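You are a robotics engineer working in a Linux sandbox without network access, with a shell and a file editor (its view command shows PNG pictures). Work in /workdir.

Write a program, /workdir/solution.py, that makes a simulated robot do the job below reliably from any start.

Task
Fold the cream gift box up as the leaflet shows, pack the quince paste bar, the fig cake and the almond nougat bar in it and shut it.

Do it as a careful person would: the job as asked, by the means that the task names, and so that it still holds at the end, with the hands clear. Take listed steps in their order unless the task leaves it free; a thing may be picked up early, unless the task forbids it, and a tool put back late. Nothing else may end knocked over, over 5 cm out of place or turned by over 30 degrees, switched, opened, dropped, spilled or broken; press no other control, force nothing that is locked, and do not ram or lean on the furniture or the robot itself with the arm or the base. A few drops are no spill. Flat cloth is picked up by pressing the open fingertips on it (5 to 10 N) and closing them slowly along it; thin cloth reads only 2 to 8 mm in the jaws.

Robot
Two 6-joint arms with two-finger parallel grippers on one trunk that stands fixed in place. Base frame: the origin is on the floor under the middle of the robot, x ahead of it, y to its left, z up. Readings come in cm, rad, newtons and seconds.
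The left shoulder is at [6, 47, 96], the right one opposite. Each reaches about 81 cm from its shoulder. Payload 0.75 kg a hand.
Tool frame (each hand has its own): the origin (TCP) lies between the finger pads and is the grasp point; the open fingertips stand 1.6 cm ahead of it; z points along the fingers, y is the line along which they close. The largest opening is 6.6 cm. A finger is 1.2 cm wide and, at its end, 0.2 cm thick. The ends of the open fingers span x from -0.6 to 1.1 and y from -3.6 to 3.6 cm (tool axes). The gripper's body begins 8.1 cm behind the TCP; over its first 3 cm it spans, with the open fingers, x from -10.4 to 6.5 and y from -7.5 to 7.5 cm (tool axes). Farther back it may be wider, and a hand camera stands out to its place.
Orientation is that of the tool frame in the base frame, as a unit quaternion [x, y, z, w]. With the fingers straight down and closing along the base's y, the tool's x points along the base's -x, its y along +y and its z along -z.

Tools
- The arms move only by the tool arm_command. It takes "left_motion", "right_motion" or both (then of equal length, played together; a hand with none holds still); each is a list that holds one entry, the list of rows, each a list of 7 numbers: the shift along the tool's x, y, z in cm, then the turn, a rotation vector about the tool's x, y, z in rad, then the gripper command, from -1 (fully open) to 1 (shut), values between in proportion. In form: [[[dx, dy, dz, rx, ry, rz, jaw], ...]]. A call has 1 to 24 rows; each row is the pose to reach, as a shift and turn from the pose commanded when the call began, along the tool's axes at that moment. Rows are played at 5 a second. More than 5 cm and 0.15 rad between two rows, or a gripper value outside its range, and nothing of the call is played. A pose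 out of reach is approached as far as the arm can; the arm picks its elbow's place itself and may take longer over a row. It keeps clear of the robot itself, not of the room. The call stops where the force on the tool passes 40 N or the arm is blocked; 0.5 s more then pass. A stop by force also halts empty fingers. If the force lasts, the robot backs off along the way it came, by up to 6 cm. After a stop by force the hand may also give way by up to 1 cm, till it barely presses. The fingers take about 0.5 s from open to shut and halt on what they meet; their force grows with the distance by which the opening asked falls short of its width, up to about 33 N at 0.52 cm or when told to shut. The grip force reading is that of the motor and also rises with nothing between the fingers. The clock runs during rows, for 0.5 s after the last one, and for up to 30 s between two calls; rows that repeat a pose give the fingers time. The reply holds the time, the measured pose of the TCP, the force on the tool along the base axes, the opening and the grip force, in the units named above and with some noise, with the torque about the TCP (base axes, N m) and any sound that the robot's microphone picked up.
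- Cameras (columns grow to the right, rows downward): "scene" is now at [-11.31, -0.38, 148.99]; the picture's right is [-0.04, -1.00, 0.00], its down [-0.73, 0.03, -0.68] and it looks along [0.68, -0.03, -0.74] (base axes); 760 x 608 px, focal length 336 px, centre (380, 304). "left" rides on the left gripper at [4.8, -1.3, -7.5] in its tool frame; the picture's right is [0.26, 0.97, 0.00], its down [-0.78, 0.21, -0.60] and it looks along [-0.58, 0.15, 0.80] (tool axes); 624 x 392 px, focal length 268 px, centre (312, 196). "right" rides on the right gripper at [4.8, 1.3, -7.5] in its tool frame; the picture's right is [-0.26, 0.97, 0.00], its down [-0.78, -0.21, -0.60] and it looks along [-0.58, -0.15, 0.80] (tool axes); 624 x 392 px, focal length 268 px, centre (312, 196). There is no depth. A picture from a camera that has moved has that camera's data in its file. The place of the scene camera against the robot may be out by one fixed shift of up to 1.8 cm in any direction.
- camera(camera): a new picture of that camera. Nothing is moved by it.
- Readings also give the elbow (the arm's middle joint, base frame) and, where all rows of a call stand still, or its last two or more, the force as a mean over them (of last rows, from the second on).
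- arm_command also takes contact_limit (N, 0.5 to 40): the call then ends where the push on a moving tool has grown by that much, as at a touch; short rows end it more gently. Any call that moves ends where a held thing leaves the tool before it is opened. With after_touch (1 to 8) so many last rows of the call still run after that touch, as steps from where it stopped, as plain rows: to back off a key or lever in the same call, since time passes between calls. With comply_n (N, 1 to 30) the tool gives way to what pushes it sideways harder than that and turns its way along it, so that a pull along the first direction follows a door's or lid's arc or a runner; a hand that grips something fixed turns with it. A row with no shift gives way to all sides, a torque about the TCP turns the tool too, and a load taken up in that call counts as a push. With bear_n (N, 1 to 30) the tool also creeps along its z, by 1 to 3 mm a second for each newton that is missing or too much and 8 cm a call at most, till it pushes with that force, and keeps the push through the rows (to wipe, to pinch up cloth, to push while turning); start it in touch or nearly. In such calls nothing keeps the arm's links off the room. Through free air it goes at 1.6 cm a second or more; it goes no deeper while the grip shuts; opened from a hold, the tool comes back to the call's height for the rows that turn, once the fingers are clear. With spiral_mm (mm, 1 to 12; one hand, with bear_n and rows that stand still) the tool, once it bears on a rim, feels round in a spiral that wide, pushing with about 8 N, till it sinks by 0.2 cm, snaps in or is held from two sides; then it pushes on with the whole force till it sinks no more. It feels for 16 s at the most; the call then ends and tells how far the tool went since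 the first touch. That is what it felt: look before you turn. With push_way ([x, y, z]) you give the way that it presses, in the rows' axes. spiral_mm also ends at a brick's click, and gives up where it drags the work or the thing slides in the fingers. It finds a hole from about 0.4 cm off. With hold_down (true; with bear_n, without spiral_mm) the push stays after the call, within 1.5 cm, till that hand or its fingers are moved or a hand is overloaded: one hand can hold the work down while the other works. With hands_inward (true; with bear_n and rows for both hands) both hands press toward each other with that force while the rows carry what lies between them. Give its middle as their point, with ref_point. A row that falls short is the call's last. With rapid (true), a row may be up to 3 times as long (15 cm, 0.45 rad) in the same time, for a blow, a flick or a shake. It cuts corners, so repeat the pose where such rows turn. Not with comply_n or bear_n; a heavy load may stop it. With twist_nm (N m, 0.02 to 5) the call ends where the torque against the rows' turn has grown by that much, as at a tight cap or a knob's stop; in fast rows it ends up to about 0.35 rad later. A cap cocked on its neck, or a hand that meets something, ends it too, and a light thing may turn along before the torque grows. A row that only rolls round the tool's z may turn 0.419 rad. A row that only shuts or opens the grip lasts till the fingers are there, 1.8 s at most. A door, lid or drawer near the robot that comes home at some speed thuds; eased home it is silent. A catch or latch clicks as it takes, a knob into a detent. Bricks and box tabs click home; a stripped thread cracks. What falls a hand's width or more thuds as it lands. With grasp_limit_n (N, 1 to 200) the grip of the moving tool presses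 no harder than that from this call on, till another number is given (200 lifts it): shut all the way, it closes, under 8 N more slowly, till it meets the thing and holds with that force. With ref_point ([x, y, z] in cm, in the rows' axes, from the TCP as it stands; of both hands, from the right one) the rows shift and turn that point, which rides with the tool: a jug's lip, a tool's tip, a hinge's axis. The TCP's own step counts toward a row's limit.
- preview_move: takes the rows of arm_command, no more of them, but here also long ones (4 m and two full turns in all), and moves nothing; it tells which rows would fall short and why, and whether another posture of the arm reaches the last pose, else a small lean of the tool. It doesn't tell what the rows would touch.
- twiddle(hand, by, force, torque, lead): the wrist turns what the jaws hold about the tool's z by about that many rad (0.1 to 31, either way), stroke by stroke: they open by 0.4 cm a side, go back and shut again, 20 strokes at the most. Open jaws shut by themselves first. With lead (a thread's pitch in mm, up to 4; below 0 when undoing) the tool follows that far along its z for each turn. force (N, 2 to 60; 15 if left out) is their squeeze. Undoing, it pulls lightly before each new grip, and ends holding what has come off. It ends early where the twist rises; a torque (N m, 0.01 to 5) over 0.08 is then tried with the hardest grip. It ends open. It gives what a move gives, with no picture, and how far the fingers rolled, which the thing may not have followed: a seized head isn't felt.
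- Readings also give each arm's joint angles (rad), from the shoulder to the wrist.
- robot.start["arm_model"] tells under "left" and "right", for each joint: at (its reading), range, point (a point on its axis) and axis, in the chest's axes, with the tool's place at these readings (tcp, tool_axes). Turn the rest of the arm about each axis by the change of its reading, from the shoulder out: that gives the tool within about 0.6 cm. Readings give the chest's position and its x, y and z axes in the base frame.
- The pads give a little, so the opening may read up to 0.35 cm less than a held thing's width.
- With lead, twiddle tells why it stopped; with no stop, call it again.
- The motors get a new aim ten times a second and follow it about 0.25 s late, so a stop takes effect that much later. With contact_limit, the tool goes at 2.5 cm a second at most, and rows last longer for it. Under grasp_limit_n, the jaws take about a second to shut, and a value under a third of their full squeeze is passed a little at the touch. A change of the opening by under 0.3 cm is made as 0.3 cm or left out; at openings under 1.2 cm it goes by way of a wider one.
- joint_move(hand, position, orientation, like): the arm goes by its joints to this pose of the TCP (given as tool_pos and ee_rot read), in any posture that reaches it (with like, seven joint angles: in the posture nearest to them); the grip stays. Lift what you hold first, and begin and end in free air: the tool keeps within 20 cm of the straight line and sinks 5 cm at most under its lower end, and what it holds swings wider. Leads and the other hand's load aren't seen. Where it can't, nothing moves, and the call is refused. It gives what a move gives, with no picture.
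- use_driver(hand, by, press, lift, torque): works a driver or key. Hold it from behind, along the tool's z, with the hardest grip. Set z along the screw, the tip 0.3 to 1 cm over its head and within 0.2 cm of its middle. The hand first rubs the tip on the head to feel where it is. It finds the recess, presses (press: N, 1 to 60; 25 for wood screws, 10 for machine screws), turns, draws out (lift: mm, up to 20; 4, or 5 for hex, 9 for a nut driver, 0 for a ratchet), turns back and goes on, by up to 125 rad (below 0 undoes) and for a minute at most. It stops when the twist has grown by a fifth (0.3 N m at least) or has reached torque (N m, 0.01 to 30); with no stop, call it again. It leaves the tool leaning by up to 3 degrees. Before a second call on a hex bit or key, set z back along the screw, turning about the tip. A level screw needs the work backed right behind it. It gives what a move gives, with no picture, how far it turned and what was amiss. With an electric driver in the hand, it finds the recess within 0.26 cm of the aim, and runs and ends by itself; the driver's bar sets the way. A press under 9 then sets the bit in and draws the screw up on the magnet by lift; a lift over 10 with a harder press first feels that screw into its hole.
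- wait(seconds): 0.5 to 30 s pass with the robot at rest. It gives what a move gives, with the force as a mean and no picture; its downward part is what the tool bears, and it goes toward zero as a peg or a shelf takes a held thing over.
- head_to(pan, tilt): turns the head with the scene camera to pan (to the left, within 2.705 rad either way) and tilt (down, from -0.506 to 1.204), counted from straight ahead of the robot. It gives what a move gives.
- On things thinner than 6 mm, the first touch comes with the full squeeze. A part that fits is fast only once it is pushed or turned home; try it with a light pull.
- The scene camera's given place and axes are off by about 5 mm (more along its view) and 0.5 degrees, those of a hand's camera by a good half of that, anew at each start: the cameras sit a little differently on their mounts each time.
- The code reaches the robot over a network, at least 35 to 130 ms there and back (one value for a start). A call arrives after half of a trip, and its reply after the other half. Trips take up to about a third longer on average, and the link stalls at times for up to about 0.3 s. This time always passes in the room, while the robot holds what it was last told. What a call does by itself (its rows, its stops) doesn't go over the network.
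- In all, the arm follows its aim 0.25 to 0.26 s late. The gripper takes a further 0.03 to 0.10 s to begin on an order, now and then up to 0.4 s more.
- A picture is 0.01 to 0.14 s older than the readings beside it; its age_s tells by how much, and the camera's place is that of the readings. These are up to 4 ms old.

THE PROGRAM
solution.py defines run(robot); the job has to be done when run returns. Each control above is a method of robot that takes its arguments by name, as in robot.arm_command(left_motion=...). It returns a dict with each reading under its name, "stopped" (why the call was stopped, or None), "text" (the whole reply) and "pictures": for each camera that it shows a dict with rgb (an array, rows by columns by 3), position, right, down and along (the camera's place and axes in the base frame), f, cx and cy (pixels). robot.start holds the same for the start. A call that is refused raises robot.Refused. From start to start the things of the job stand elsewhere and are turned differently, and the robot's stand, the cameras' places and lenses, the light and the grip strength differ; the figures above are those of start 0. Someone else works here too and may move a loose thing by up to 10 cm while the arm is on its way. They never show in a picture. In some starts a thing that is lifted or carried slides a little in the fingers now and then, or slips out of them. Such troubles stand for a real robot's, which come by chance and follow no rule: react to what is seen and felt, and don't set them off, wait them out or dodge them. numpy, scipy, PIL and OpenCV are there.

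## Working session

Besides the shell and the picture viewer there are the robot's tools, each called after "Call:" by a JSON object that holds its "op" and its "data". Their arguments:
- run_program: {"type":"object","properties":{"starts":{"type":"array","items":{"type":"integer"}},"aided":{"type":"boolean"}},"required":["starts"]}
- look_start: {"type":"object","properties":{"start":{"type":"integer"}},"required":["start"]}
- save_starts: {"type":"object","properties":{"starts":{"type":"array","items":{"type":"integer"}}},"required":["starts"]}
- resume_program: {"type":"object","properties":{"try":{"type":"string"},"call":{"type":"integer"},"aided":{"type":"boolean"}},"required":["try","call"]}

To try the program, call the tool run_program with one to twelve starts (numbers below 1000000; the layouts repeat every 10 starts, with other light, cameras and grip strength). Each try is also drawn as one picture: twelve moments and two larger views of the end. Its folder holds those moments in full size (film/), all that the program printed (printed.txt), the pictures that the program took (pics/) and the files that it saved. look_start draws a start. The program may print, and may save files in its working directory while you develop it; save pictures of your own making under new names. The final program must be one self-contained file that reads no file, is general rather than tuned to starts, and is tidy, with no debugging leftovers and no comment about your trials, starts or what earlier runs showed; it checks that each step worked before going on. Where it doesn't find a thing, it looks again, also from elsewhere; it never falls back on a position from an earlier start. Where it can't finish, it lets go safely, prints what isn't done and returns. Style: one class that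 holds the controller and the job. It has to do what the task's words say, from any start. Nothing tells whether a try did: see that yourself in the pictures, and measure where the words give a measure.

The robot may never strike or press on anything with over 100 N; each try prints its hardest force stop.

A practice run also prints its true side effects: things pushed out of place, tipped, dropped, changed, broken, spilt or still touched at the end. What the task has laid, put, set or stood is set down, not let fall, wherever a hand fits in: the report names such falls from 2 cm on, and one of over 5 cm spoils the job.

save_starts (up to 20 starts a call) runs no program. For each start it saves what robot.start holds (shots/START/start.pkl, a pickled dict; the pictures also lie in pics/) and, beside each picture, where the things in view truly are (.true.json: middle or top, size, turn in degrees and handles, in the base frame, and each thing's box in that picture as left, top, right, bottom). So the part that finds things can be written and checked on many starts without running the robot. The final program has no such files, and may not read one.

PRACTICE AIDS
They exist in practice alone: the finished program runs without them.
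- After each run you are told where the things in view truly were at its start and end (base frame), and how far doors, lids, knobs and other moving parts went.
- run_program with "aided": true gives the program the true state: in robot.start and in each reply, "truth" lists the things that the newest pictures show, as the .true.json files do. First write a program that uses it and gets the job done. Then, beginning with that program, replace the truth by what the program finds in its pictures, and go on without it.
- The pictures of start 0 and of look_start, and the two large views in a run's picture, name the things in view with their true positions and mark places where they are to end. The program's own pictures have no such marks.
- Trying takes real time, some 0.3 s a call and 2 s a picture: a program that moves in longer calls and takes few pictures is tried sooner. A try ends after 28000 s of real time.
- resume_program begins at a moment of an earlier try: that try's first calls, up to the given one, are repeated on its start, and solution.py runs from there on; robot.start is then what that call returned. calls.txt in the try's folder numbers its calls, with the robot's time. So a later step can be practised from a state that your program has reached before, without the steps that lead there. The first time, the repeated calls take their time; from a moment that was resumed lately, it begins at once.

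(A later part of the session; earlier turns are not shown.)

```bash
cd /workdir; cat src/c_fold.py
```

```text
    # ----------------------------------------------------------------------------------- folding

    def box_camera(self, view):
        return self.in_box_frame(self.camera_pose(view), self.origin, self.yaw)

    def confirm(self):
        """Makes sure, just before a hand touches it, that the box is still in its place."""
        view = self.take("scene")
        inside = cv2.erode(silhouette(view, self.box_camera(view), self.folds), np.ones((5, 5), np.uint8))
        bare, card = ((view[key] * inside).sum() for key in ("wood", "card"))
        self.bare = bare / (bare + card + 1)
        if bare > 0.12 * (bare + card) + 40:
            raise Failure("the box has moved")

    def locate(self, view):
        """Finds the box in the scene camera after it may have been pushed some way from where it was."""
        camera, margin, best = self.camera_pose(view), 60, None
        for turn in range(-45, 46, 3):
            mask = silhouette(view, self.in_box_frame(camera, self.origin, self.yaw + turn), self.folds)
            grown = cv2.dilate(mask, np.ones((7, 7), np.uint8))
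            x, y, w, h = cv2.boundingRect(grown)
            shape = np.float32(grown)[y:y + h, x:x + w] - 2 * mask[y:y + h, x:x + w]
            wood = np.pad(view["wood"], margin)[y:y + h + 2 * margin, x:x + w + 2 * margin]
            _, score, _, corner = cv2.minMaxLoc(cv2.matchTemplate(wood, shape, cv2.TM_CCORR))
            if best is None or score > best[0]:
                best = (score, turn, np.array(corner) - margin)
        pixel = project(view, camera, self.origin) + best[2]
        self.origin, self.yaw = on_plane(view, camera, pixel, self.origin[2]), self.yaw + best[1]
        self.track([view], reaches=(5, 4, 3, 2))

    def evidence(self, view):
        """For each pixel, how much it speaks for the box being there, and the picture's slopes off the table's edges."""
        pixels = np.dstack(np.mgrid[:view["card"].shape[0], :view["card"].shape[1]][::-1])
        points = on_plane(view, self.camera_pose(view), pixels, self.origin[2])[..., :2]
        corners = self.table[:, 0]
        inside = np.inf
        for a, b in zip(corners, np.roll(corners, -1, 0)):
            inward = unit((b - a)[::-1] * [-1, 1])
            inside = np.minimum(inside, (points - a) @ inward * np.sign((corners.mean(0) - a) @ inward))
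        sign = view["card"] * (inside > 1.5) * (points[..., 0] < self.far - 1) - view["wood"]
        slopes = [gaussian_filter(np.log(view["blue"] + 20), 1.0, order=order) * (abs(inside) > 2) for order in ((0, 1), (1, 0))]
        return sign * (0.25 if view["camera"] in HANDS else 1.0), slopes

    def measure(self, views, names, loose=()):
        """Finds in these views where the box is and how far the named creases, and the loose ones, are folded."""
        def support(trial):
            folds = {**self.folds, **trial}
            return sum((silhouette(view, pose, folds) * sign).sum() + 6 * edge_support(view, slopes, pose, folds, trial)
                       for view, pose, (sign, slopes) in zip(views, poses, signs)) - 0.5 * sum(
                           abs(fold - expected.get(name, 0)) for name, fold in trial.items())

        signs, expected = [self.evidence(view) for view in views], dict(self.folds)
        free = [name for name in loose if name in self.folds and name not in names] + list(names)
        for groups, step in (([[name] for name in free if name not in names] + [names], 6), ([[name] for name in free], 3)):
            self.locate(views[0])
            poses = [self.box_camera(view) for view in views]
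            for group in groups:
                trials = itertools.product(np.arange(0.0, 121, step), repeat=len(group))
                self.folds.update(max((dict(zip(group, trial)) for trial in trials), key=support))
        self.track(views, free, reaches=(5, 3, 2))
        return min(self.folds[name] for name in names)

    def inspect(self, *names):
        """Takes the hands aside and measures the box with all three cameras; returns the least fold of these creases."""
        self.arrive({hand: self.pose(hand, ASIDE, lean(0, 85), OPEN) for hand in HANDS})
        views = [self.take(camera) for camera in ("scene", *HANDS)]
        self.keep(views, names)
        return self.measure(views, names, ("lid",) if self.latched else ("front", "back", "lid"))

    def withdraw(self, hand, *steps):
        """Takes the hand away by these steps in the box frame, without turning it."""
        tip = forward(hand, self.goal[hand])[0]
        ways = np.cumsum([(0, 0, 0), *steps], 0) * [HANDS[hand], 1, 1] @ rz(self.yaw).T
        self.move(hand, *[(tip + way, None, None, np.zeros(3)) for way in ways], step=2.5)

    def arrive(self, targets):
        """Takes hands to these waypoints; one that has to turn far does so out at the side of the box."""
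        aside = {}
        for hand, (tip, axes, jaw, _) in targets.items():
            if abs(inverse(hand, tip, axes) - self.goal[hand])[3:].max() > 0.7:
                aside[hand] = (self.pose(hand, ASIDE, np.eye(3))[0], axes, jaw)
        if aside:
            self.move_both({hand: [(target[0],)] for hand, target in aside.items()}, step=4.0)
            self.fly(aside)
        self.fly(targets)

    def hold_down(self, hand, u, v, axes, jaw=0.0, above=8.0):
        """Presses the fingertips on a flat part of the box."""
        def at(z, force=0.0):
            return self.pose(hand, np.array([u, v, CARD + 0.5 * abs(axes[2, 0]) + z]), axes, jaw, push=-force * UP)
        self.arrive({hand: at(above)})
        self.confirm()
        self.touch(hand, at(1.0), step=2.0, settle=True)
        self.touch(hand, at(0), at(0, HOLD_FORCE), step=0.5)

    def work(self, hand, waypoints, step, share=0.7):
        """Moves one hand while the other holds the box down and takes this share of the push."""
        holder, rows = OTHER[hand], self.rows(hand, waypoints, step)
        brace = [(self.goal[holder], self.jaw[holder], self.push[holder] * UP - share * push * [1, 1, 0])
                 for _, _, push in rows]
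        if not self.play({hand: rows, holder: brace}):
            raise Failure(f"the {hand} hand was stopped")

    def follow(self, hand, waypoints, gain=2.0):
        """Like work, but halts at each waypoint and adds to the push what it takes to keep the soft arm on its way."""
        extra = np.zeros(3)
        for tip, axes, jaw, push in waypoints:
            self.work(hand, [(tip, axes, jaw, push + extra)], 0.7)
            extra = np.clip(extra + gain * (tip - self.where(hand)[0]), -6, 6)

    def prise(self, hand, edge, outward, axes, radius, angle, force):
        """Lifts a flap off the table by the friction of one fingertip, pressed hard against its edge."""
        way = rz(outward) @ [1, 0, 0]

        def at(out, up, push=(0, 0, 0)):
            point = np.array([*edge, 0.2 * np.hypot(*axes[:2, 2])]) + out * way + up * UP
            return self.pose(hand, point, axes, OPEN, way, push)

        def arc(a, push):
            return at(radius * (cosd(a) - 1), radius * sind(a), -push * (cosd(a) * way + sind(a) * UP))

        self.arrive({hand: at(0.9, 4)})
        self.track([self.take(hand)], reaches=(8, 5, 3, 2), slack=0.3)
        self.move(hand, at(0.85, 0.8), step=1.5, settle=True)
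        self.work(hand, [at(0.8, 0), at(0.8, 0, -4 * UP), at(0, 0, -4 * UP)]
                  + [at(0, 0, -4 * UP - force * part * way) for part in (0.2, 0.4, 0.6, 0.8, 1)], 0.25)
        self.work(hand, [at(0, 0, -2 * UP - force * way)] + [arc(a, force) for a in np.linspace(0, angle, 5)], 0.3)
        self.work(hand, [arc(angle, 0), at(1.5, radius * sind(angle))], 1.0)

    def raise_front(self):
        """Prises up the right front ear, slips a finger under it to the front wall and lifts that."""
        axes = lean(-20, 30, 90)

        def at(u, fold, radius=4.6, inward=0.0, force=0.0):
            point = [u, -HALF_DEPTH, 0.15] + rx(-fold) @ [0, -radius, -0.55 * sind(fold)]
            return self.pose("right", point, axes, OPEN, -UP, force * rx(-fold) @ UP - [inward, 0, 0])

        self.hold_down("left", -3.0, -4.9, lean(22, 50))
        self.prise("right", (15.5, -7.9), 0, lean(0, 78, 90), 5.5, 30, 14)
        self.note("prised", "right front ear", cams=["right"])
        self.arrive({"right": self.pose("right", np.array([17.0, -9.7, 3]), axes, OPEN, -UP)})
        self.move("right", at(16.5, 12, 4.2), settle=True)
        self.work("right", [at(16.2, 0, 4.2), at(10.5, 0), at(10.3, 0, inward=4)], 0.5)
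        self.work("right", [at(10.0, 8, inward=7, force=8), at(9.2, 14, inward=7, force=9), at(8.5, 22, inward=6, force=9)], 0.3)
        self.note("under", "front", "right front ear", cams=["right"])
        self.work("right", [at(8.2, fold, inward=2, force=9) for fold in range(30, 61, 10)], 0.8)
        self.note("60", "front", "right front ear", cams=["right"])
        self.work("right", [at(8.2, fold, inward=2, force=9) for fold in range(70, 91, 10)], 0.8)
        self.note("pushed", "front", "right front ear", cams=["right"])
        self.work("right", [at(8.2, 65), at(8.2, 35), at(8.2, 20), at(17, 20)], 2.0)
        self.folds.update({"front": 42.0, "right front ear": 12.0})
        self.withdraw("left", (2, 2, 9), (18, 0, 2))
        self.withdraw("right", (4, 0, 8))

    def on_front(self, hand, fold, jaw, radius=2.9, shift=(0, 0, 0), force=0.0, roll=0.0):
        """The waypoint with the jaws astride the front wall; roll tips the box about its side that is nearer to the hand."""
        pivot = np.array([10.3, 0, 0])
        point = np.add([5.8, -HALF_DEPTH, CARD / 2], shift) + rx(-fold) @ [0, -radius, 0]
        return self.pose(hand, pivot + ry(roll) @ (point - pivot), ry(roll) @ rx(90 - fold) @ ry(20) @ lean(-90, 90, -90),
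                         jaw, push=-force * UP)

    def check_pinch(self, hand, layers=1):
        if self.width(hand) < (layers - 0.75) * CARD:
            raise Failure(f"the {hand} hand has missed the card")

    def pinch_front(self, hand):
        """Takes the box by its front wall and sets it in its place; returns the wall's fold."""
        fold = max(self.folds["front"], 78)
        shift = (0, -3.0 * sind(max(70 - self.folds["front"], 0)), 0)
        jaw, deep = (4.0, 2.8) if self.latched else (5.6, 2.0)
        self.arrive({hand: self.on_front(hand, fold, jaw, 9.0, shift)})
        self.confirm()
        self.touch(hand, self.on_front(hand, fold, jaw, deep, shift), step=1.5)
        self.move(hand, self.on_front(hand, fold, 0.0, deep + 0.4, shift), self.on_front(hand, fold, 0.0, 2.9, shift), hold=2)
        self.note("pinched %.2f" % self.width(hand), "front")
        self.check_pinch(hand)
        self.origin, self.yaw = self.work_place()
        self.touch(hand, self.on_front(hand, fold, 0.0), step=1.0)
        return fold

    def release_front(self, hand, fold):
        self.move(hand, self.on_front(hand, fold, 0.0), step=1.5)
        self.move(hand, *[self.on_front(hand, fold, 4.0, radius) for radius in (2.9, 2.9, 9.0)])

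    def fold_front(self):
        """Bends the front wall far over the floor, so that it springs back to nearly upright."""
        self.move("right", *[self.on_front("right", fold, 0.0, force=4)
                             for fold in np.linspace(self.pinch_front("right"), 140, 7)], hold=1)
        self.note("turned", "front")
        self.move("right", *[self.on_front("right", fold, 0.0) for fold in range(124, 73, -10)])
        self.release_front("right", 76)
        self.folds["front"] = 72.0
        self.note("rest", "front")

    def raise_back(self):
        """Lifts the box by its front wall to get the jaws round a wing of the lid, and swings the back wall up by that."""
        def on_wing(fold, jaw, force=0.0):
            normal, bend = rx(fold) @ UP, np.interp(fold, (15, 60), (35, 18))
            point = rx(fold) @ ([9.2, 11.8, 0] + ry(-bend) @ [0.4, 0, 0]) + [0, HALF_DEPTH, 0]
            axes = rx(min(fold, 85)) @ ry(-bend) @ lean(np.interp(fold, (15, 70), (0, 18)), 0, 90)
            return self.pose("left", point, axes, jaw, -normal, force * normal)

        def under(u, z):
            return self.pose("left", np.array([u, 17.5, z]), lean(0, 35, 90), 5.6, -UP)

        self.pinch_front("right")
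        self.move("right", self.on_front("right", 78, 0.0, shift=9 * UP), step=2.0)
        self.arrive({"left": under(17.5, 3.5)})
        self.check_pinch("right")
        self.move("left", under(16.5, 0.5), under(9.8, 0.5), step=1.5)
        self.note("under", "front", "back", "left wing")
        self.move("right", self.on_front("right", 82, 0.0), step=1.5)
        self.move("left", under(9.8, 1.2), on_wing(8, 0.0), hold=2)
        self.note("pinched %.2f" % self.width("left"), "front", "back", "left wing")
        self.release_front("right", 84)
        self.check_pinch("left")
        self.folds.update({"back": 8.0, "left wing": 30.0})
        self.hold_down("right", 0, -0.5, lean(-10, 55))
        self.work("left", [on_wing(8, 1.5)] + [on_wing(fold, 2.0, force=3) for fold in range(20, 91, 10)], 1.5)
        self.note("pushed", "back", "lid", "left wing")
        self.work("left", [on_wing(fold, 3.0) for fold in range(80, 39, -10)], 2.5)
        self.folds.update({"back": 44.0, "left wing": 18.0})
        self.withdraw("left", (9, 0, 3))
        self.withdraw("right", (0, 0, 8))

    def fold_back(self):
        """Bends the back wall far over the floor by the lid, so that it springs back to nearly upright."""
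        def on_lid(fold, u=8.0, force=0.0):
            normal = rx(fold) @ UP
            point = rx(fold) @ [u, 11.0, -np.interp(fold, (85, 150), (0, 0.6))] + [0, HALF_DEPTH, 0]
            slant, bend = np.interp(fold, (60, 100, 145), (16, 18, 38)), np.interp(fold, (60, 145), (10, 0))
            return self.pose("left", point, rx(min(fold, 85)) @ ry(-bend) @ lean(slant, 0, 90), OPEN, -normal, force * normal)

        start = np.clip(self.folds["back"] - 7, 32, 60)
        self.hold_down("right", 14.5, -1.5, lean(0, 45), 3.4)
        self.arrive({"left": on_lid(start, 18.0)})
        self.work("left", [on_lid(start)] + [on_lid(fold, force=3) for fold in np.linspace(start + 15, 156, 11)]
                  + [on_lid(160, force=9)] * 3, 1.5)
        self.note("pushed", "back", "lid", "left wing", "front")
        self.work("left", [on_lid(fold) for fold in range(150, 69, -10)] + [on_lid(70, 17.5)], 2.5)
        self.folds.update(back=81.0, lid=3.0)
        self.note("back done", "back", "lid", "left wing", "front")
        self.withdraw("right", (0, 0, 8))

    def fold_ears(self, hand):
        """Pushes the ears on one side far inward, while the other hand holds the box down by its flat side."""
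        self.hold_down(OTHER[hand], 14.0, 0.0, lean(0, 45), OPEN)
        for wall, side in (("back", 1), ("front", -1)):
            def at(angle, reach=3.9):
                turn, shift = panel_frames({**self.folds, f"right {wall} ear": angle})[f"right {wall} ear"]
                point = [9.98 + reach, side * np.interp(angle, (40, 150), (8.9, 7.1)), -0.15]
                return self.pose(hand, turn @ point + shift, lean(-10 * side, 34, 25 - 10 * side))
            self.arrive({hand: at(-25, 8.5)})
            self.work(hand, [at(-25, 4.6)] + [at(angle) for angle in range(-10, 156, 15)], 1.0)
            self.note("pushed", wall, f"{hand} {wall} ear")
            self.work(hand, [at(angle) for angle in (120, 95, 70)] + [at(50, 9)], 2.0)
            self.folds[f"{hand} {wall} ear"] = 75.0
        self.withdraw(OTHER[hand], (0, 0, 8))

    def on_side(self, hand, folds, elevation, jaw, finger, radius, force=0.0, drag=0.0):
        """The waypoint with one fingertip on the outside of a side's inner wall, at these folds of its three creases."""
        turn, shift = panel_frames(dict(zip(("right outer", "right top", "right inner"), folds)))["right inner"]
        axes = rx(np.interp(elevation, (45, 62, 85), (0, 7, 21))) @ lean(0, elevation, 90)
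        return self.pose(hand, turn @ [16.3 + radius, -1.4, -0.1] + shift, axes, jaw, finger * np.array([1, 0, -1]),
                         turn @ [drag, 0, force])

    def hold_ears(self, hand):
        """Reaches across the box, sweeps the far ears inward and holds the box down by its floor between them."""
        def at(u, z, jaw, force=0.0):
            return self.pose(hand, np.array([-u, 0.9, z]), lean(0, 60) @ rx(20), jaw, push=-force * UP)

        self.arrive({hand: at(14.8, 9, 4.0)})
        self.touch(hand, at(14.8, 3.5, 4.0), at(13, 2.3, 4.0), at(10.5, 1.8, 2.5), at(8.7, 1.3, 1.5), step=0.8, settle=True)
        self.touch(hand, at(8.7, 0.7, 1.5), at(8.7, 0.7, 1.5, HOLD_FORCE), step=0.5)

    def raise_side(self, hand):
        """Tips the box by its front wall to get a finger under a side, sets it down again and swings the side upright.

        Once the walls are fixed, the ears lie on the side and would jam it, so the other hand sweeps them in.
        """
        names = [f"{hand} {part}" for part in ("outer", "top", "inner", "front ear", "back ear")] + ["front", "back"]
        holder = OTHER[hand]

        def under(u):
            return self.pose(hand, np.array([u, -1.4, 0.7]), lean(0, 28, 90), OPEN, -UP)

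        def at(folds, jaw=2.6, radius=3.2, force=0.0):
            return self.on_side(hand, folds, 33, jaw, 1, radius, force)

        fold = self.pinch_front(holder)
        self.move(holder, self.on_front(holder, fold, 0.0, shift=1.2 * UP, roll=5), step=1.0, settle=True)
        self.arrive({hand: self.pose(hand, np.array([27.0, -1.4, 4.0]), lean(0, 28, 90), OPEN, -UP)})
        self.check_pinch(holder)
        self.touch(hand, under(25.5), under(19.2), step=1.5)
        self.note("under", *names[:3], "front")
        self.move(holder, self.on_front(holder, fold + 3, 0.0), self.on_front(holder, fold + 3, 0.0, force=HOLD_FORCE), step=0.8)
        if self.latched:
            self.move(hand, at((7, 9, 15), 0.0), step=0.8, hold=3)
            self.note("nipped %.2f" % self.width(hand), *names)
            self.check_pinch(hand)
            self.release_front(holder, fold)
            self.hold_ears(holder)
        self.note("down", *names)
        self.work(hand, [at((outer, outer / 12, outer / 12), force=2) for outer in range(10, 91, 10)], 1.5)
        self.note("up", *names)
        self.work(hand, [at((outer, 0, 0)) for outer in (70, 50, 35)] + [at((33, 0, 0), radius=9.5)], 2.5)
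        self.folds[f"{hand} outer"] = 43.0
        if self.latched:
            self.withdraw(holder, (1, 0, 7))
        else:
            self.release_front(holder, fold)
        self.withdraw(hand, (0, 0, 6))

    def roll_side(self, hand):
        """Pushes a side upright with one finger, just above its top strip so that the strip bends first."""
        names = [f"{hand} {part}" for part in ("outer", "top", "inner")] + ["front", "back"]

        def at(folds, radius, force=0.0, drag=0.0):
            return self.on_side(hand, folds, 35, 4.2, -1, radius, force, drag)

        start = (np.clip(self.folds[f"{hand} outer"] - 9, 28, 34), 0, 0)
        self.arrive({hand: at(start, 9.5)})
        if self.folds.get(f"{hand} inner", 0) > 30:
            self.work(hand, [at(start, 4.0)] + [at((outer, 46, 25), 1.9) for outer in range(45, 91, 15)], 1.0)
            self.note(f"upright {self.tipbox(hand)}", *names)
        else:
            self.work(hand, [at(start, 2.0)] + [at((outer, 5, 5), 2.9 - outer / 53, 3) for outer in range(45, 91, 15)], 1.5)
            self.note(f"upright {self.tipbox(hand)}", *names)
            self.follow(hand, [at((90, top, 8 + top / 3), 1.2, 11, top / 6) for top in (8, 16, 26, 36, 46)], gain=4.0)
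        self.work(hand, [(None, None, None, -10 * UP)], 0.3)
        self.note(f"level {self.tipbox(hand)} {np.linalg.norm(self.where(hand)[0] - forward(hand, self.goal[hand])[0]):.2f}", *names)
        if HANDS[hand] * self.in_box(self.where(hand)[0])[0] > 10.9:
            raise Failure(f"the top of the {hand} side has not bent")
        self.folds.update({f"{hand} outer": 89.0, f"{hand} top": 46.0, f"{hand} inner": 25.0,
                           f"{hand} front ear": 89.0, f"{hand} back ear": 89.0})

    def lock_side(self, hand, rocking=((),)):
        """Rolls the inner wall down over the ears, squeezes it upright and slides its tabs into their slots.

        While the top strip is being pressed down, the other hand passes through the waypoints in rocking.
        """
        names = [f"{hand} {part}" for part in ("outer", "top", "inner")] + ["front", "back"]

        def at(top, inner, elevation, jaw, radius, force=0.0, drag=0.0):
            return self.on_side(hand, (90, top, inner), elevation, jaw, -1, radius, force, drag)

        self.move_both({hand: [at(66, 28, 31, 4.2, 1.0, 14, 4), at(98, 22, 29, 4.2, 1.0, 20, 16)], OTHER[hand]: rocking}, step=0.3, hold=1)
        self.note(f"top {self.tipbox(hand)}", *names)
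        self.move(hand, at(85, 30, 40, 4.5, 1.0, 10, 6), at(85, 35, 88, 4.5, 1.3, 8, 6), step=0.5)
        self.note(f"turned {self.tipbox(hand)}", *names)
        self.move(hand, at(98, 36, 90, 4.5, 1.6, 7, 6), at(98, 44, 93, 4.5, 2.8, 4, 4),
                  at(98, 53, 97, 4.2, 4.1, 2, 3), at(98, 58, 97, 3.8, 4.1, 2), step=0.3)
        self.note("astride", *names)
        self.move(hand, at(84, 80, 97, 2.8, 4.1, 0, -2), at(68, 103, 97, 2.0, 4.1, 0, -2), step=0.3)
        self.move(hand, (*at(64, 116, 97, 1.45, 4.1)[:2], 0.0, np.zeros(3)), hold=4)
        self.note("squeezed %.2f" % self.width(hand), *names)
        if not 2 * CARD < self.width(hand) < 5 * CARD:
            raise Failure(f"the {hand} side has not rolled over its ears")
        tip, axes, _, _ = at(70, 110, 92, 1.0, 3.0)
        for grip in (8, 12, 16, 16):
            self.move(hand, (tip, axes, None, np.zeros(3)), hold=3, step=0.2, grasp_limit_n=3)
            self.move(hand, (tip,), hold=3, grasp_limit_n=grip)
            self.note("gripped %.2f %s" % (self.width(hand), self.tipbox(hand)), *names)
            self.move(hand, (tip - 0.3 * UP, None, None, -1.7 * grip * UP), hold=2, step=0.2)
            if self.clicks < 2:
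                self.move(OTHER[hand], *rocking)
            self.note("slid %.2f %s" % (self.width(hand), self.tipbox(hand)), *names)
            if self.clicks >= 2:
                break
        self.move(hand, (tip, None, 3.0, np.zeros(3)), hold=2, grasp_limit_n=200)
        self.move(hand, (tip + 5 * UP, None, 4.0), (tip + 8 * UP, None, OPEN), step=2.0)
        self.note("released", *names)

    def press_ears(self, hand):
        """Holds the front and back walls upright by laying a finger across the top edge of either ear.

        Returns waypoints that rock the hand, so that at some moment it bears on both ears alike.
        """
        names = ["front", "back", f"{hand} front ear", f"{hand} back ear"]

        def at(fold, ear, above=0.0, force=0.0, tilt=0.0):
            frames = [panel_frames({"back": wall, "right back ear": ear})["right back ear"] for wall in (fold, max(fold, 73))]
            back, front = (turn @ [13.9, 10.13, CARD / 2] + shift for turn, shift in frames)
            axes = lean(0, 30, tilt)
            return self.pose(hand, (back + front * [1, -1, 1]) / 2 + above * UP + axes @ [-1.0, 0, 2.0], axes,
                             back[1] + front[1] - 1.4, push=-force * UP)

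        start = np.clip(self.folds["back"], 58, 70)
        self.arrive({hand: at(start, 79, 4)})
        self.move(hand, at(start, 79, 1), step=1.5, settle=True)
        self.move(hand, at(start, 79), at(start, 79, force=10), step=0.5)
        self.note("touch", *names, cams=[hand])
        self.move(hand, at(73, 84, force=12), at(75, 97, force=12), step=0.3)
        self.note("drawn", *names, cams=[hand])
        self.move(hand, *[at(fold, 99, force=14) for fold in range(78, 91, 3)], hold=1)
        self.note("pressed", *names, cams=[hand])
        self.folds.update(front=90.0, back=89.0)
        return [at(90, 99, force=14, tilt=tilt) for tilt in (5, 10, 14, 7, 0, -7, -14, -10, -5, 0)]

    def close_side(self, hand):
        """Rolls a side over the ears and latches it; for the first one, the other hand holds the walls upright."""
        holder, self.clicks = OTHER[hand], 0
        self.pinch_front(holder)
        self.move(holder, *[self.on_front(holder, 91, 0.0, force=force) for force in (0, HOLD_FORCE)], step=0.5)
        self.folds["front"] = 90.0
        self.note("held", "front", "back")
        self.roll_side(hand)
        if self.latched:
            self.lock_side(hand)
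            self.release_front(holder, 89)
        else:
            self.release_front(holder, 86)
            self.note("let go", "front", "back", f"{hand} outer", f"{hand} top")
            self.lock_side(hand, self.press_ears(holder))
            self.withdraw(holder, (0, -1, 9))

    def side_latched(self, hand):
        """Whether a side stays upright by itself; one that has not latched springs back, with its creases half bent."""
        outer, top, inner = parts = [f"{hand} {part}" for part in ("outer", "top", "inner")]
        if self.clicks >= 2:
            self.folds.update(zip(parts, (90.0, 80.0, 99.0)))
            if self.inspect(outer) > 80:
                self.latched.add(hand)
                self.folds.update(zip(parts, (90.0, 80.0, 99.0)), front=88.0, back=88.0)
                return True
        self.folds.update(zip(parts, (50.0, 15.0, 50.0)))
        self.inspect(outer, inner)
        return False
```

```bash
cd /workdir; cat src/d_pack.py src/e_shut.py
```

```text
    # ----------------------------------------------------------------------------------- packets

    def see_packet(self, name, view, near=(42.0, 0.0), span=58.0):
        """The packet's x, y and yaw, or None."""
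        pose, top = self.camera_pose(view), self.origin[2] + PACKET[2]
        score, place = match_packet(view, pose, name, np.array([*near[:2], top]), span, 0.5, range(0, 180, 15))
        if score > 0.6:
            score, place = match_packet(view, pose, name, np.array([*place[:2], top]), 1.0, 0.1,
                                        place[2] + np.arange(-15, 16, 1.5))
        return place if score > 0.82 else None

    def find_packets(self):
        """Finds the packets with the scene camera; for one that is hidden, the hands go and look as well."""
        found = {}
        for spot in (None, (27, -42), (38, -22), (48, -36), (24, -26)):
            if spot:
                self.fly({hand: (*self.room_pose(hand, (*spot, 25), -165, 80), OPEN) for hand in HANDS})
            for camera in ("scene", *HANDS) if spot else ("scene",):
                view = self.take(camera)
                places = {name: self.see_packet(name, view) for name in WRAPPERS if name not in found}
                found.update({name: place for name, place in places.items() if place is not None})
                if len(found) == len(WRAPPERS):
                    return found
        raise Failure(" and ".join(f"the {name}" for name in WRAPPERS if name not in found) + " cannot be found")

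    def clear_of_leaflet(self, tip, axes):
        x, y, _ = (tip + (HAND_CORNERS - TIP) @ axes.T).T
        return not ((x > self.far - 1.5) & (abs(y) < 30)).any()

    def can_take(self, hand, way):
        """Whether the arm can come down to the first of these (tip, axes), pass through them all and rise from the last."""
        try:
            q = np.array([[inverse(hand, tip + [dx, 0, z], axes) for tip, axes in way] for dx, z in ((-0.4, 0), (-0.4, 10), (0.6, 10))])
        except OutOfReach:
            return False
        return (abs(np.diff(q, axis=1)).max() < 1.0 and abs(q[..., 5]).max() < 2.8 and q[..., 1].max() < 1.12
                and q[..., 4].min() > 0.25 and all(self.clear_of_leaflet(*pose) for pose in way)
                and self.can_follow(hand, [q[1, 0], *q[0], q[1, -1]]))

    def plan_carry(self, hand, place, target, holds, into_box=False):
        """Waypoints from the packet's place to the target, with the first of these holds that the arm can keep."""
        beside = self.pose(hand, np.array([23.0, 0.0, 0.8]), np.eye(3))[0]
        least = wrap(target[2] - place[2], 180)
        for hold, turn in itertools.product(holds, (least, least - np.copysign(180, least))):
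            start, end = (np.array([*point[:2], self.origin[2] + grasp_height(hold)]) for point in (place, target))
            way = [(start + part * ((beside if into_box else end) - start) + 2.5 * UP,
                    rz(target[2] - (1 - part) * turn) @ hold) for part in np.linspace(0, 1, 6)]
            if into_box:
                way += [(beside + 6.9 * UP, way[-1][1]), (end + 6.9 * UP, way[-1][1])]
            way = [(start, way[0][1]), *way, (end + CARD * into_box * UP, way[-1][1])]
            if self.can_take(hand, way):
                return way
        return None

    def rake(self, hand, name, place):
        """Draws a packet that no grip can reach some way toward the middle of the hand's room, with both fingertips behind it."""
        wanted = np.degrees(np.arctan2(np.copysign(36, place[1]) - place[1], 42 - place[0]))
        quarter = round((wanted - place[2]) / 90)
        heading = place[2] + 90 * quarter
        forth = rz(heading) @ [1, 0, 0]
        behind = np.array([*place[:2], self.origin[2] + 1.0]) - PACKET[quarter % 2] / 2 * forth
        for elevation, roll in itertools.product((70, 60, 50, 85, 100, 115, 130), (0, 180)):
            axes = lean(heading, elevation, roll)
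            first, last = behind - 2.8 * forth, behind + 5.0 * forth
            if self.can_take(hand, [(first, axes), (last, axes)]):
                self.fly({hand: (first + 9.5 * UP, axes, 3.0)})
                self.touch(hand, (first + 2 * UP,), step=2.0, settle=True)
                self.touch(hand, (first,), (last,), (last - 1.5 * forth,), step=0.8)
                self.move(hand, (last - 1.5 * forth + 9.5 * UP,), step=2.0)
                return
        raise Failure(f"the {name} is out of reach")

    def pick(self, hand, name, place, axes):
        """Looks at the packet from close by and takes it gently by its long sides; False if it is not there."""
        def over(height):
            return np.array([*place[:2], self.origin[2] + height])

        self.fly({hand: (over(10.5), axes, OPEN)})
        for _ in range(4):
            self.move(hand, (over(5), axes, OPEN), step=2.0, settle=True)
            seen = self.see_packet(name, self.take(hand), place, 7.0)
            if seen is None or abs(wrap(seen[2] - place[2], 180)) > 12:
                break
            axes, shift, place = rz(wrap(seen[2] - place[2], 180)) @ axes, np.hypot(*(seen - place)[:2]), seen
            if shift < 1.2:
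                if (self.move(hand, (over(3), axes), (over(grasp_height(axes)),), step=1.0, settle=True)
                        and self.move(hand, (None, None, 0.0), hold=7, grasp_limit_n=3.5)
                        and abs(self.width(hand) - PACKET[1]) < 0.7):
                    return True
                break
        self.move(hand, (None, None, OPEN), (forward(hand, self.goal[hand])[0] + 9 * UP,), grasp_limit_n=200)
        return False

    def carry(self, hand, name, place, way):
        """Takes a packet from its place along the way and sets it down; False if it did not get there."""
        if not self.pick(hand, name, place, way[0][1]):
            return False
        tip, down = forward(hand, self.goal[hand])[0], way[-1][0]
        held = (self.move(hand, (tip + way[1][0] - way[0][0],), *way[2:-1], step=2.0, settle=True)
                and self.width(hand) > PACKET[1] - 0.6
                and self.move(hand, (np.minimum(way[-2][0], down + 1.5 * UP),), step=1.0, settle=True)
                and self.move(hand, (down,), step=0.5, hold=1))
        self.move(hand, (None, None, max(self.width(hand), PACKET[1]) + 0.6), hold=2)
        self.move(hand, (forward(hand, self.goal[hand])[0] + 9 * UP,), step=2.0)
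        self.move(hand, (None, None, OPEN), grasp_limit_n=200)
        return held

    def lay_aside(self, name, places, failures):
        """Carries a packet to a free spot at the side; after failures it tries other holds."""
        holds = [rz(flip) @ rx(tilt) @ ry(slant) @ FINGERS_DOWN
                 for tilt in (0, 7, -7) for slant in (0, 15, -15, 30, -30) for flip in (0, 180)]
        place = places[name]
        hand = "left" if place[1] > 0 else "right"
        spots = [np.array([x, *np.copysign((46, 50), place[1])]) for x in range(34, 57)]
        spot = min(spots, key=lambda spot: abs(spot[0] - place[0]) + 100 * sum(
            max(0, 11 - np.hypot(*(spot - places[other])[:2])) for other in places if other != name))
        way = self.plan_carry(hand, place, spot, holds[2 * failures:] + holds[:2 * failures])
        try:
            if way and failures % 3 < 2:
                return self.carry(hand, name, place, way)
            self.rake(hand, name, place)
        except Failure as trouble:
            print(f"laying the {name} aside: {trouble}")
            self.back_off()
        return failures % 3 < 2 and not way

    def clear_room(self):
        """Lays the packets out of the way of the hands and of the blank, turned so that they can be carried into the box."""
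        failures = dict.fromkeys(WRAPPERS, 0)
        for _ in range(12):
            places = self.find_packets()
            astray = [name for name, (x, y, yaw) in places.items()
                      if not (len(self.latched) == 2 and self.holds(places[name]))
                      and not (42 < abs(y) < 52 and 31 < x < 59 and abs(wrap(yaw - np.copysign(50, y), 180)) < 20)]
            if not astray:
                return places
            failures[astray[0]] += not self.lay_aside(astray[0], places, failures[astray[0]])
            self.park()
        raise Failure("the packets could not be laid out of the way")

    def in_box(self, place):
        """A place on the table as u and v in the box frame."""
        return (rz(-self.yaw) @ np.array([*(place - self.origin)[:2], 0.0]))[:2]

    def holds(self, place):
        return (abs(self.in_box(place)) < (9.5, 5.5)).all()

    def pack(self):
        """Lays the packets side by side in the box."""
        for _ in range(9):
            self.park()
            places = self.clear_room()
            self.locate(self.take("scene"))
            packed = {name: self.in_box(place) for name, place in places.items() if self.holds(place)}
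            if len(packed) == len(places):
                return
            name = max(set(places) - set(packed), key=lambda name: places[name][1])
            slot = next(u for u in SLOTS if all(abs(u - other[0]) > 2.7 for other in packed.values()))
            target = np.array([*self.at([slot, 0.35, 0])[:2], self.yaw + 90])
            hand = "left" if places[name][1] > 0 else "right"
            way = self.plan_carry(hand, places[name], target, [rz(-90) @ lean(-90, 75, 180)], into_box=True)
            if not way:
                raise Failure(f"the {name} cannot be carried into the box")
            self.carry(hand, name, places[name], way)
            self.withdraw(hand, (16, -3, 2))
        raise Failure("the packets could not all be packed")

    # ---------------------------------------------------------------------------------- shutting

    def on_lid(self, hand, fold, point, axes, jaw=0.0, finger=(0, 0, 0), push=(0, 0, 0)):
        """A waypoint that rides on the lid: point and axes are counted from its hinge, with the lid upright."""
        return self.pose(hand, LID_HINGE + rx(fold) @ point, rx(fold) @ axes, jaw, rx(fold) @ finger, push)

    def on_tuck(self, lid, fold, jaw, back=0.0, push=(0, 0, 0)):
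        """The right hand's waypoint with its jaws astride the tuck flap, or that far back from there."""
        axes = rx(fold) @ lean(0, 24, 180)
        point = [4.8, -0.15, 11.17] + rx(fold) @ [0, 0, 1.9] - back * axes[:, 2]
        return self.on_lid("right", lid, point, axes, jaw, push=push)

    def hold_tuck(self):
        """Pinches the tuck flap, sets the lid upright by it and holds the box down."""
        lid, fold = self.folds["lid"], self.folds.get("tuck", 0.0)
        self.arrive({"right": self.on_tuck(lid, fold, 5.0, 8.0)})
        self.confirm()
        self.touch("right", self.on_tuck(lid, fold, 5.0), step=1.5, settle=True)
        self.move("right", self.on_tuck(lid, fold, 0.0), hold=3)
        self.note("pinched %.2f" % self.width("right"), "lid", "tuck")
        self.check_pinch("right")
        self.move("right", *[self.on_tuck(part * lid, part * fold, 0.0, push=-10 * (1 - part) * UP)
                             for part in np.linspace(1, 0, 7)], step=1.0)
        self.folds.update(lid=0.0, tuck=0.0)
        self.note("held", "lid", "tuck", "left wing")

    def on_flap(self, hand, crease, outward, axes, fold, radius, force=0.0):
        """The waypoint with the front finger on the back of a flap of the lid, and the other one behind the lid."""
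        normal = cosd(fold) * FRONT - sind(fold) * outward
        point = crease + radius * (cosd(fold) * outward + sind(fold) * FRONT) - 0.3 * normal
        return self.on_lid(hand, 0, point, axes, np.clip(1.2 - point[1], 0, OPEN), FRONT, force * normal)

    def fold_tuck(self):
        """Creases the pinched tuck flap far forward and lets go of it."""
        self.work("right", [self.on_tuck(0, fold, 0.0, push=3 * rx(fold) @ FRONT) for fold in range(0, 61, 10)], 1.0)
        self.note("60", "lid", "tuck")
        self.work("right", [self.on_tuck(0, fold, 0.0, push=3 * rx(fold) @ FRONT) for fold in range(70, 126, 11)], 1.0)
        self.note("125", "lid", "tuck")
        self.work("right", [self.on_tuck(0, fold, 0.0) for fold in range(115, 54, -15)], 1.0)
        self.move("right", self.on_tuck(0, 55, 3.0), self.on_tuck(0, 55, 3.0), self.on_tuck(0, 55, 3.0, 8.0), step=2.0)
        self.folds["tuck"] = 55.0
        self.note("rest", "lid", "tuck")

    def fold_wing(self, hand):
        """Pushes a wing forward from behind and keeps it pinched flat against the lid."""
        def at(fold, radius=3.0, force=0.0):
            return self.on_flap(hand, np.array([9.2, 0, 7.2]), np.array([1, 0, 0]), lean(0, 20, 180), fold, radius, force)

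        self.arrive({hand: at(-18, 8.0)})
        self.work(hand, [at(-30), at(-5)], 0.7)
        self.follow(hand, [at(fold, force=min(2 + fold / 20, 4.5)) for fold in range(10, 166, 14)])
        self.note("165", "lid", f"{hand} wing")
        self.work(hand, [self.on_wing(hand, 0, np.zeros(3))] * 4, 0.6)
        self.note("flat %.2f" % self.width(hand), "lid", f"{hand} wing", "tuck")
        self.check_pinch(hand, 2)
        self.folds[f"{hand} wing"] = 103.0
        self.move(hand, (None, None, None, -12 * UP))

    def let_go_lid(self, hand):
        """Opens the jaws that hold the lid's edge a little and draws them out to the side."""
        tip, axes = forward(hand, self.goal[hand])
        self.move(hand, *[(tip - back * axes[:, 2], axes, jaw, np.zeros(3))
                          for back, jaw in ((0, 1.8), (0, 1.8), (3, 2.2), (6, 3.0), (11, 3.0))], step=1.0)

    def on_wing(self, hand, fold, push):
        """The waypoint with a flat wing and the lid between the jaws."""
        return self.on_lid(hand, fold, [6.2, -0.15, 7.2], lean(0, 20, 180), push=push)

    def lower_lid(self):
        """Swings the lid half shut with both wings held flat, so that they come down inside the side walls."""
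        self.move_both({hand: [self.on_wing(hand, fold, -8 * UP) for fold in range(0, 46, 5)] for hand in HANDS}, step=1.0)
        self.folds["lid"] = 45.0
        self.note("half", "lid", "tuck")
        self.let_go_lid("right")
        self.note("right out", "lid", "right wing")

    def tuck_in(self):
        """The left hand lowers the lid while the right one holds the tuck flap in, so that it passes behind the front wall."""
        axes = lean(-85, 47)

        def behind(lid, fold, radius=3.2, force=0.0):
            normal = rx(lid + fold) @ FRONT
            point = LID_HINGE + rx(lid) @ [-3.0, 0, 11.17] + rx(lid + fold) @ [0, 0.45, radius]
            return self.pose("right", point, axes, push=force * normal)

        def on_top(lid, above=0.0, force=0.0):
            return self.pose("right", LID_HINGE + rx(lid) @ [0, 0.5 + above, 9.6], axes, push=-force * UP)

        def both(steps):
            self.move_both({"right": [behind(lid, fold, np.interp(lid, (60, 71), (3.2, 2.6)), 7) for lid, fold in steps],
                            "left": [self.on_wing("left", lid, -5 * UP - 5 * rx(lid + fold) @ FRONT) for lid, fold in steps]},
                           step=9.0)

        self.arrive({"right": behind(45, 15, 5.5)})
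        self.move("right", behind(45, 30, 3.6), behind(45, 50), step=0.8)
        self.note("touch", "lid", "tuck")
        both([(45, fold) for fold in range(55, 121, 5)])
        self.note("bent", "lid", "tuck")
        both([(lid, 120) for lid in range(47, 62, 2)])
        self.note("61", "lid", "tuck")
        both([(lid, 120) for lid in range(62, 71)])
        self.note("70", "lid", "tuck")
        self.move_both({"right": [behind(70, 100, 2.4), behind(70, 65, 2.2), behind(70, 10, 2.0), on_top(70, 1.8), on_top(70)],
                        "left": [self.on_wing("left", 70, -5 * UP)]}, step=0.8)
        self.note("on top", "lid", "tuck")
        self.let_go_lid("left")
        self.note("left out", "lid", "tuck", "left wing")
        self.move("right", on_top(80, force=4), on_top(90, force=4), step=0.4)
        self.note("90", "lid", "tuck")
        self.move("right", on_top(90, force=18), hold=2)
        self.note("home", "lid", "tuck")
        self.withdraw("right", (0, 0, 3), (0, 0, 6))
        self.folds.update({"lid": 90.0, "tuck": 90.0, "left wing": 90.0})
        self.note("free", "lid", "tuck", "left wing", "right wing")

    def shut(self):
        self.hold_tuck()
        self.fold_wing("left")
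        self.fold_tuck()
        self.fold_wing("right")
        self.lower_lid()
        self.mark("half")
        self.tuck_in()
        self.withdraw("left", (4, 0, 8))
```

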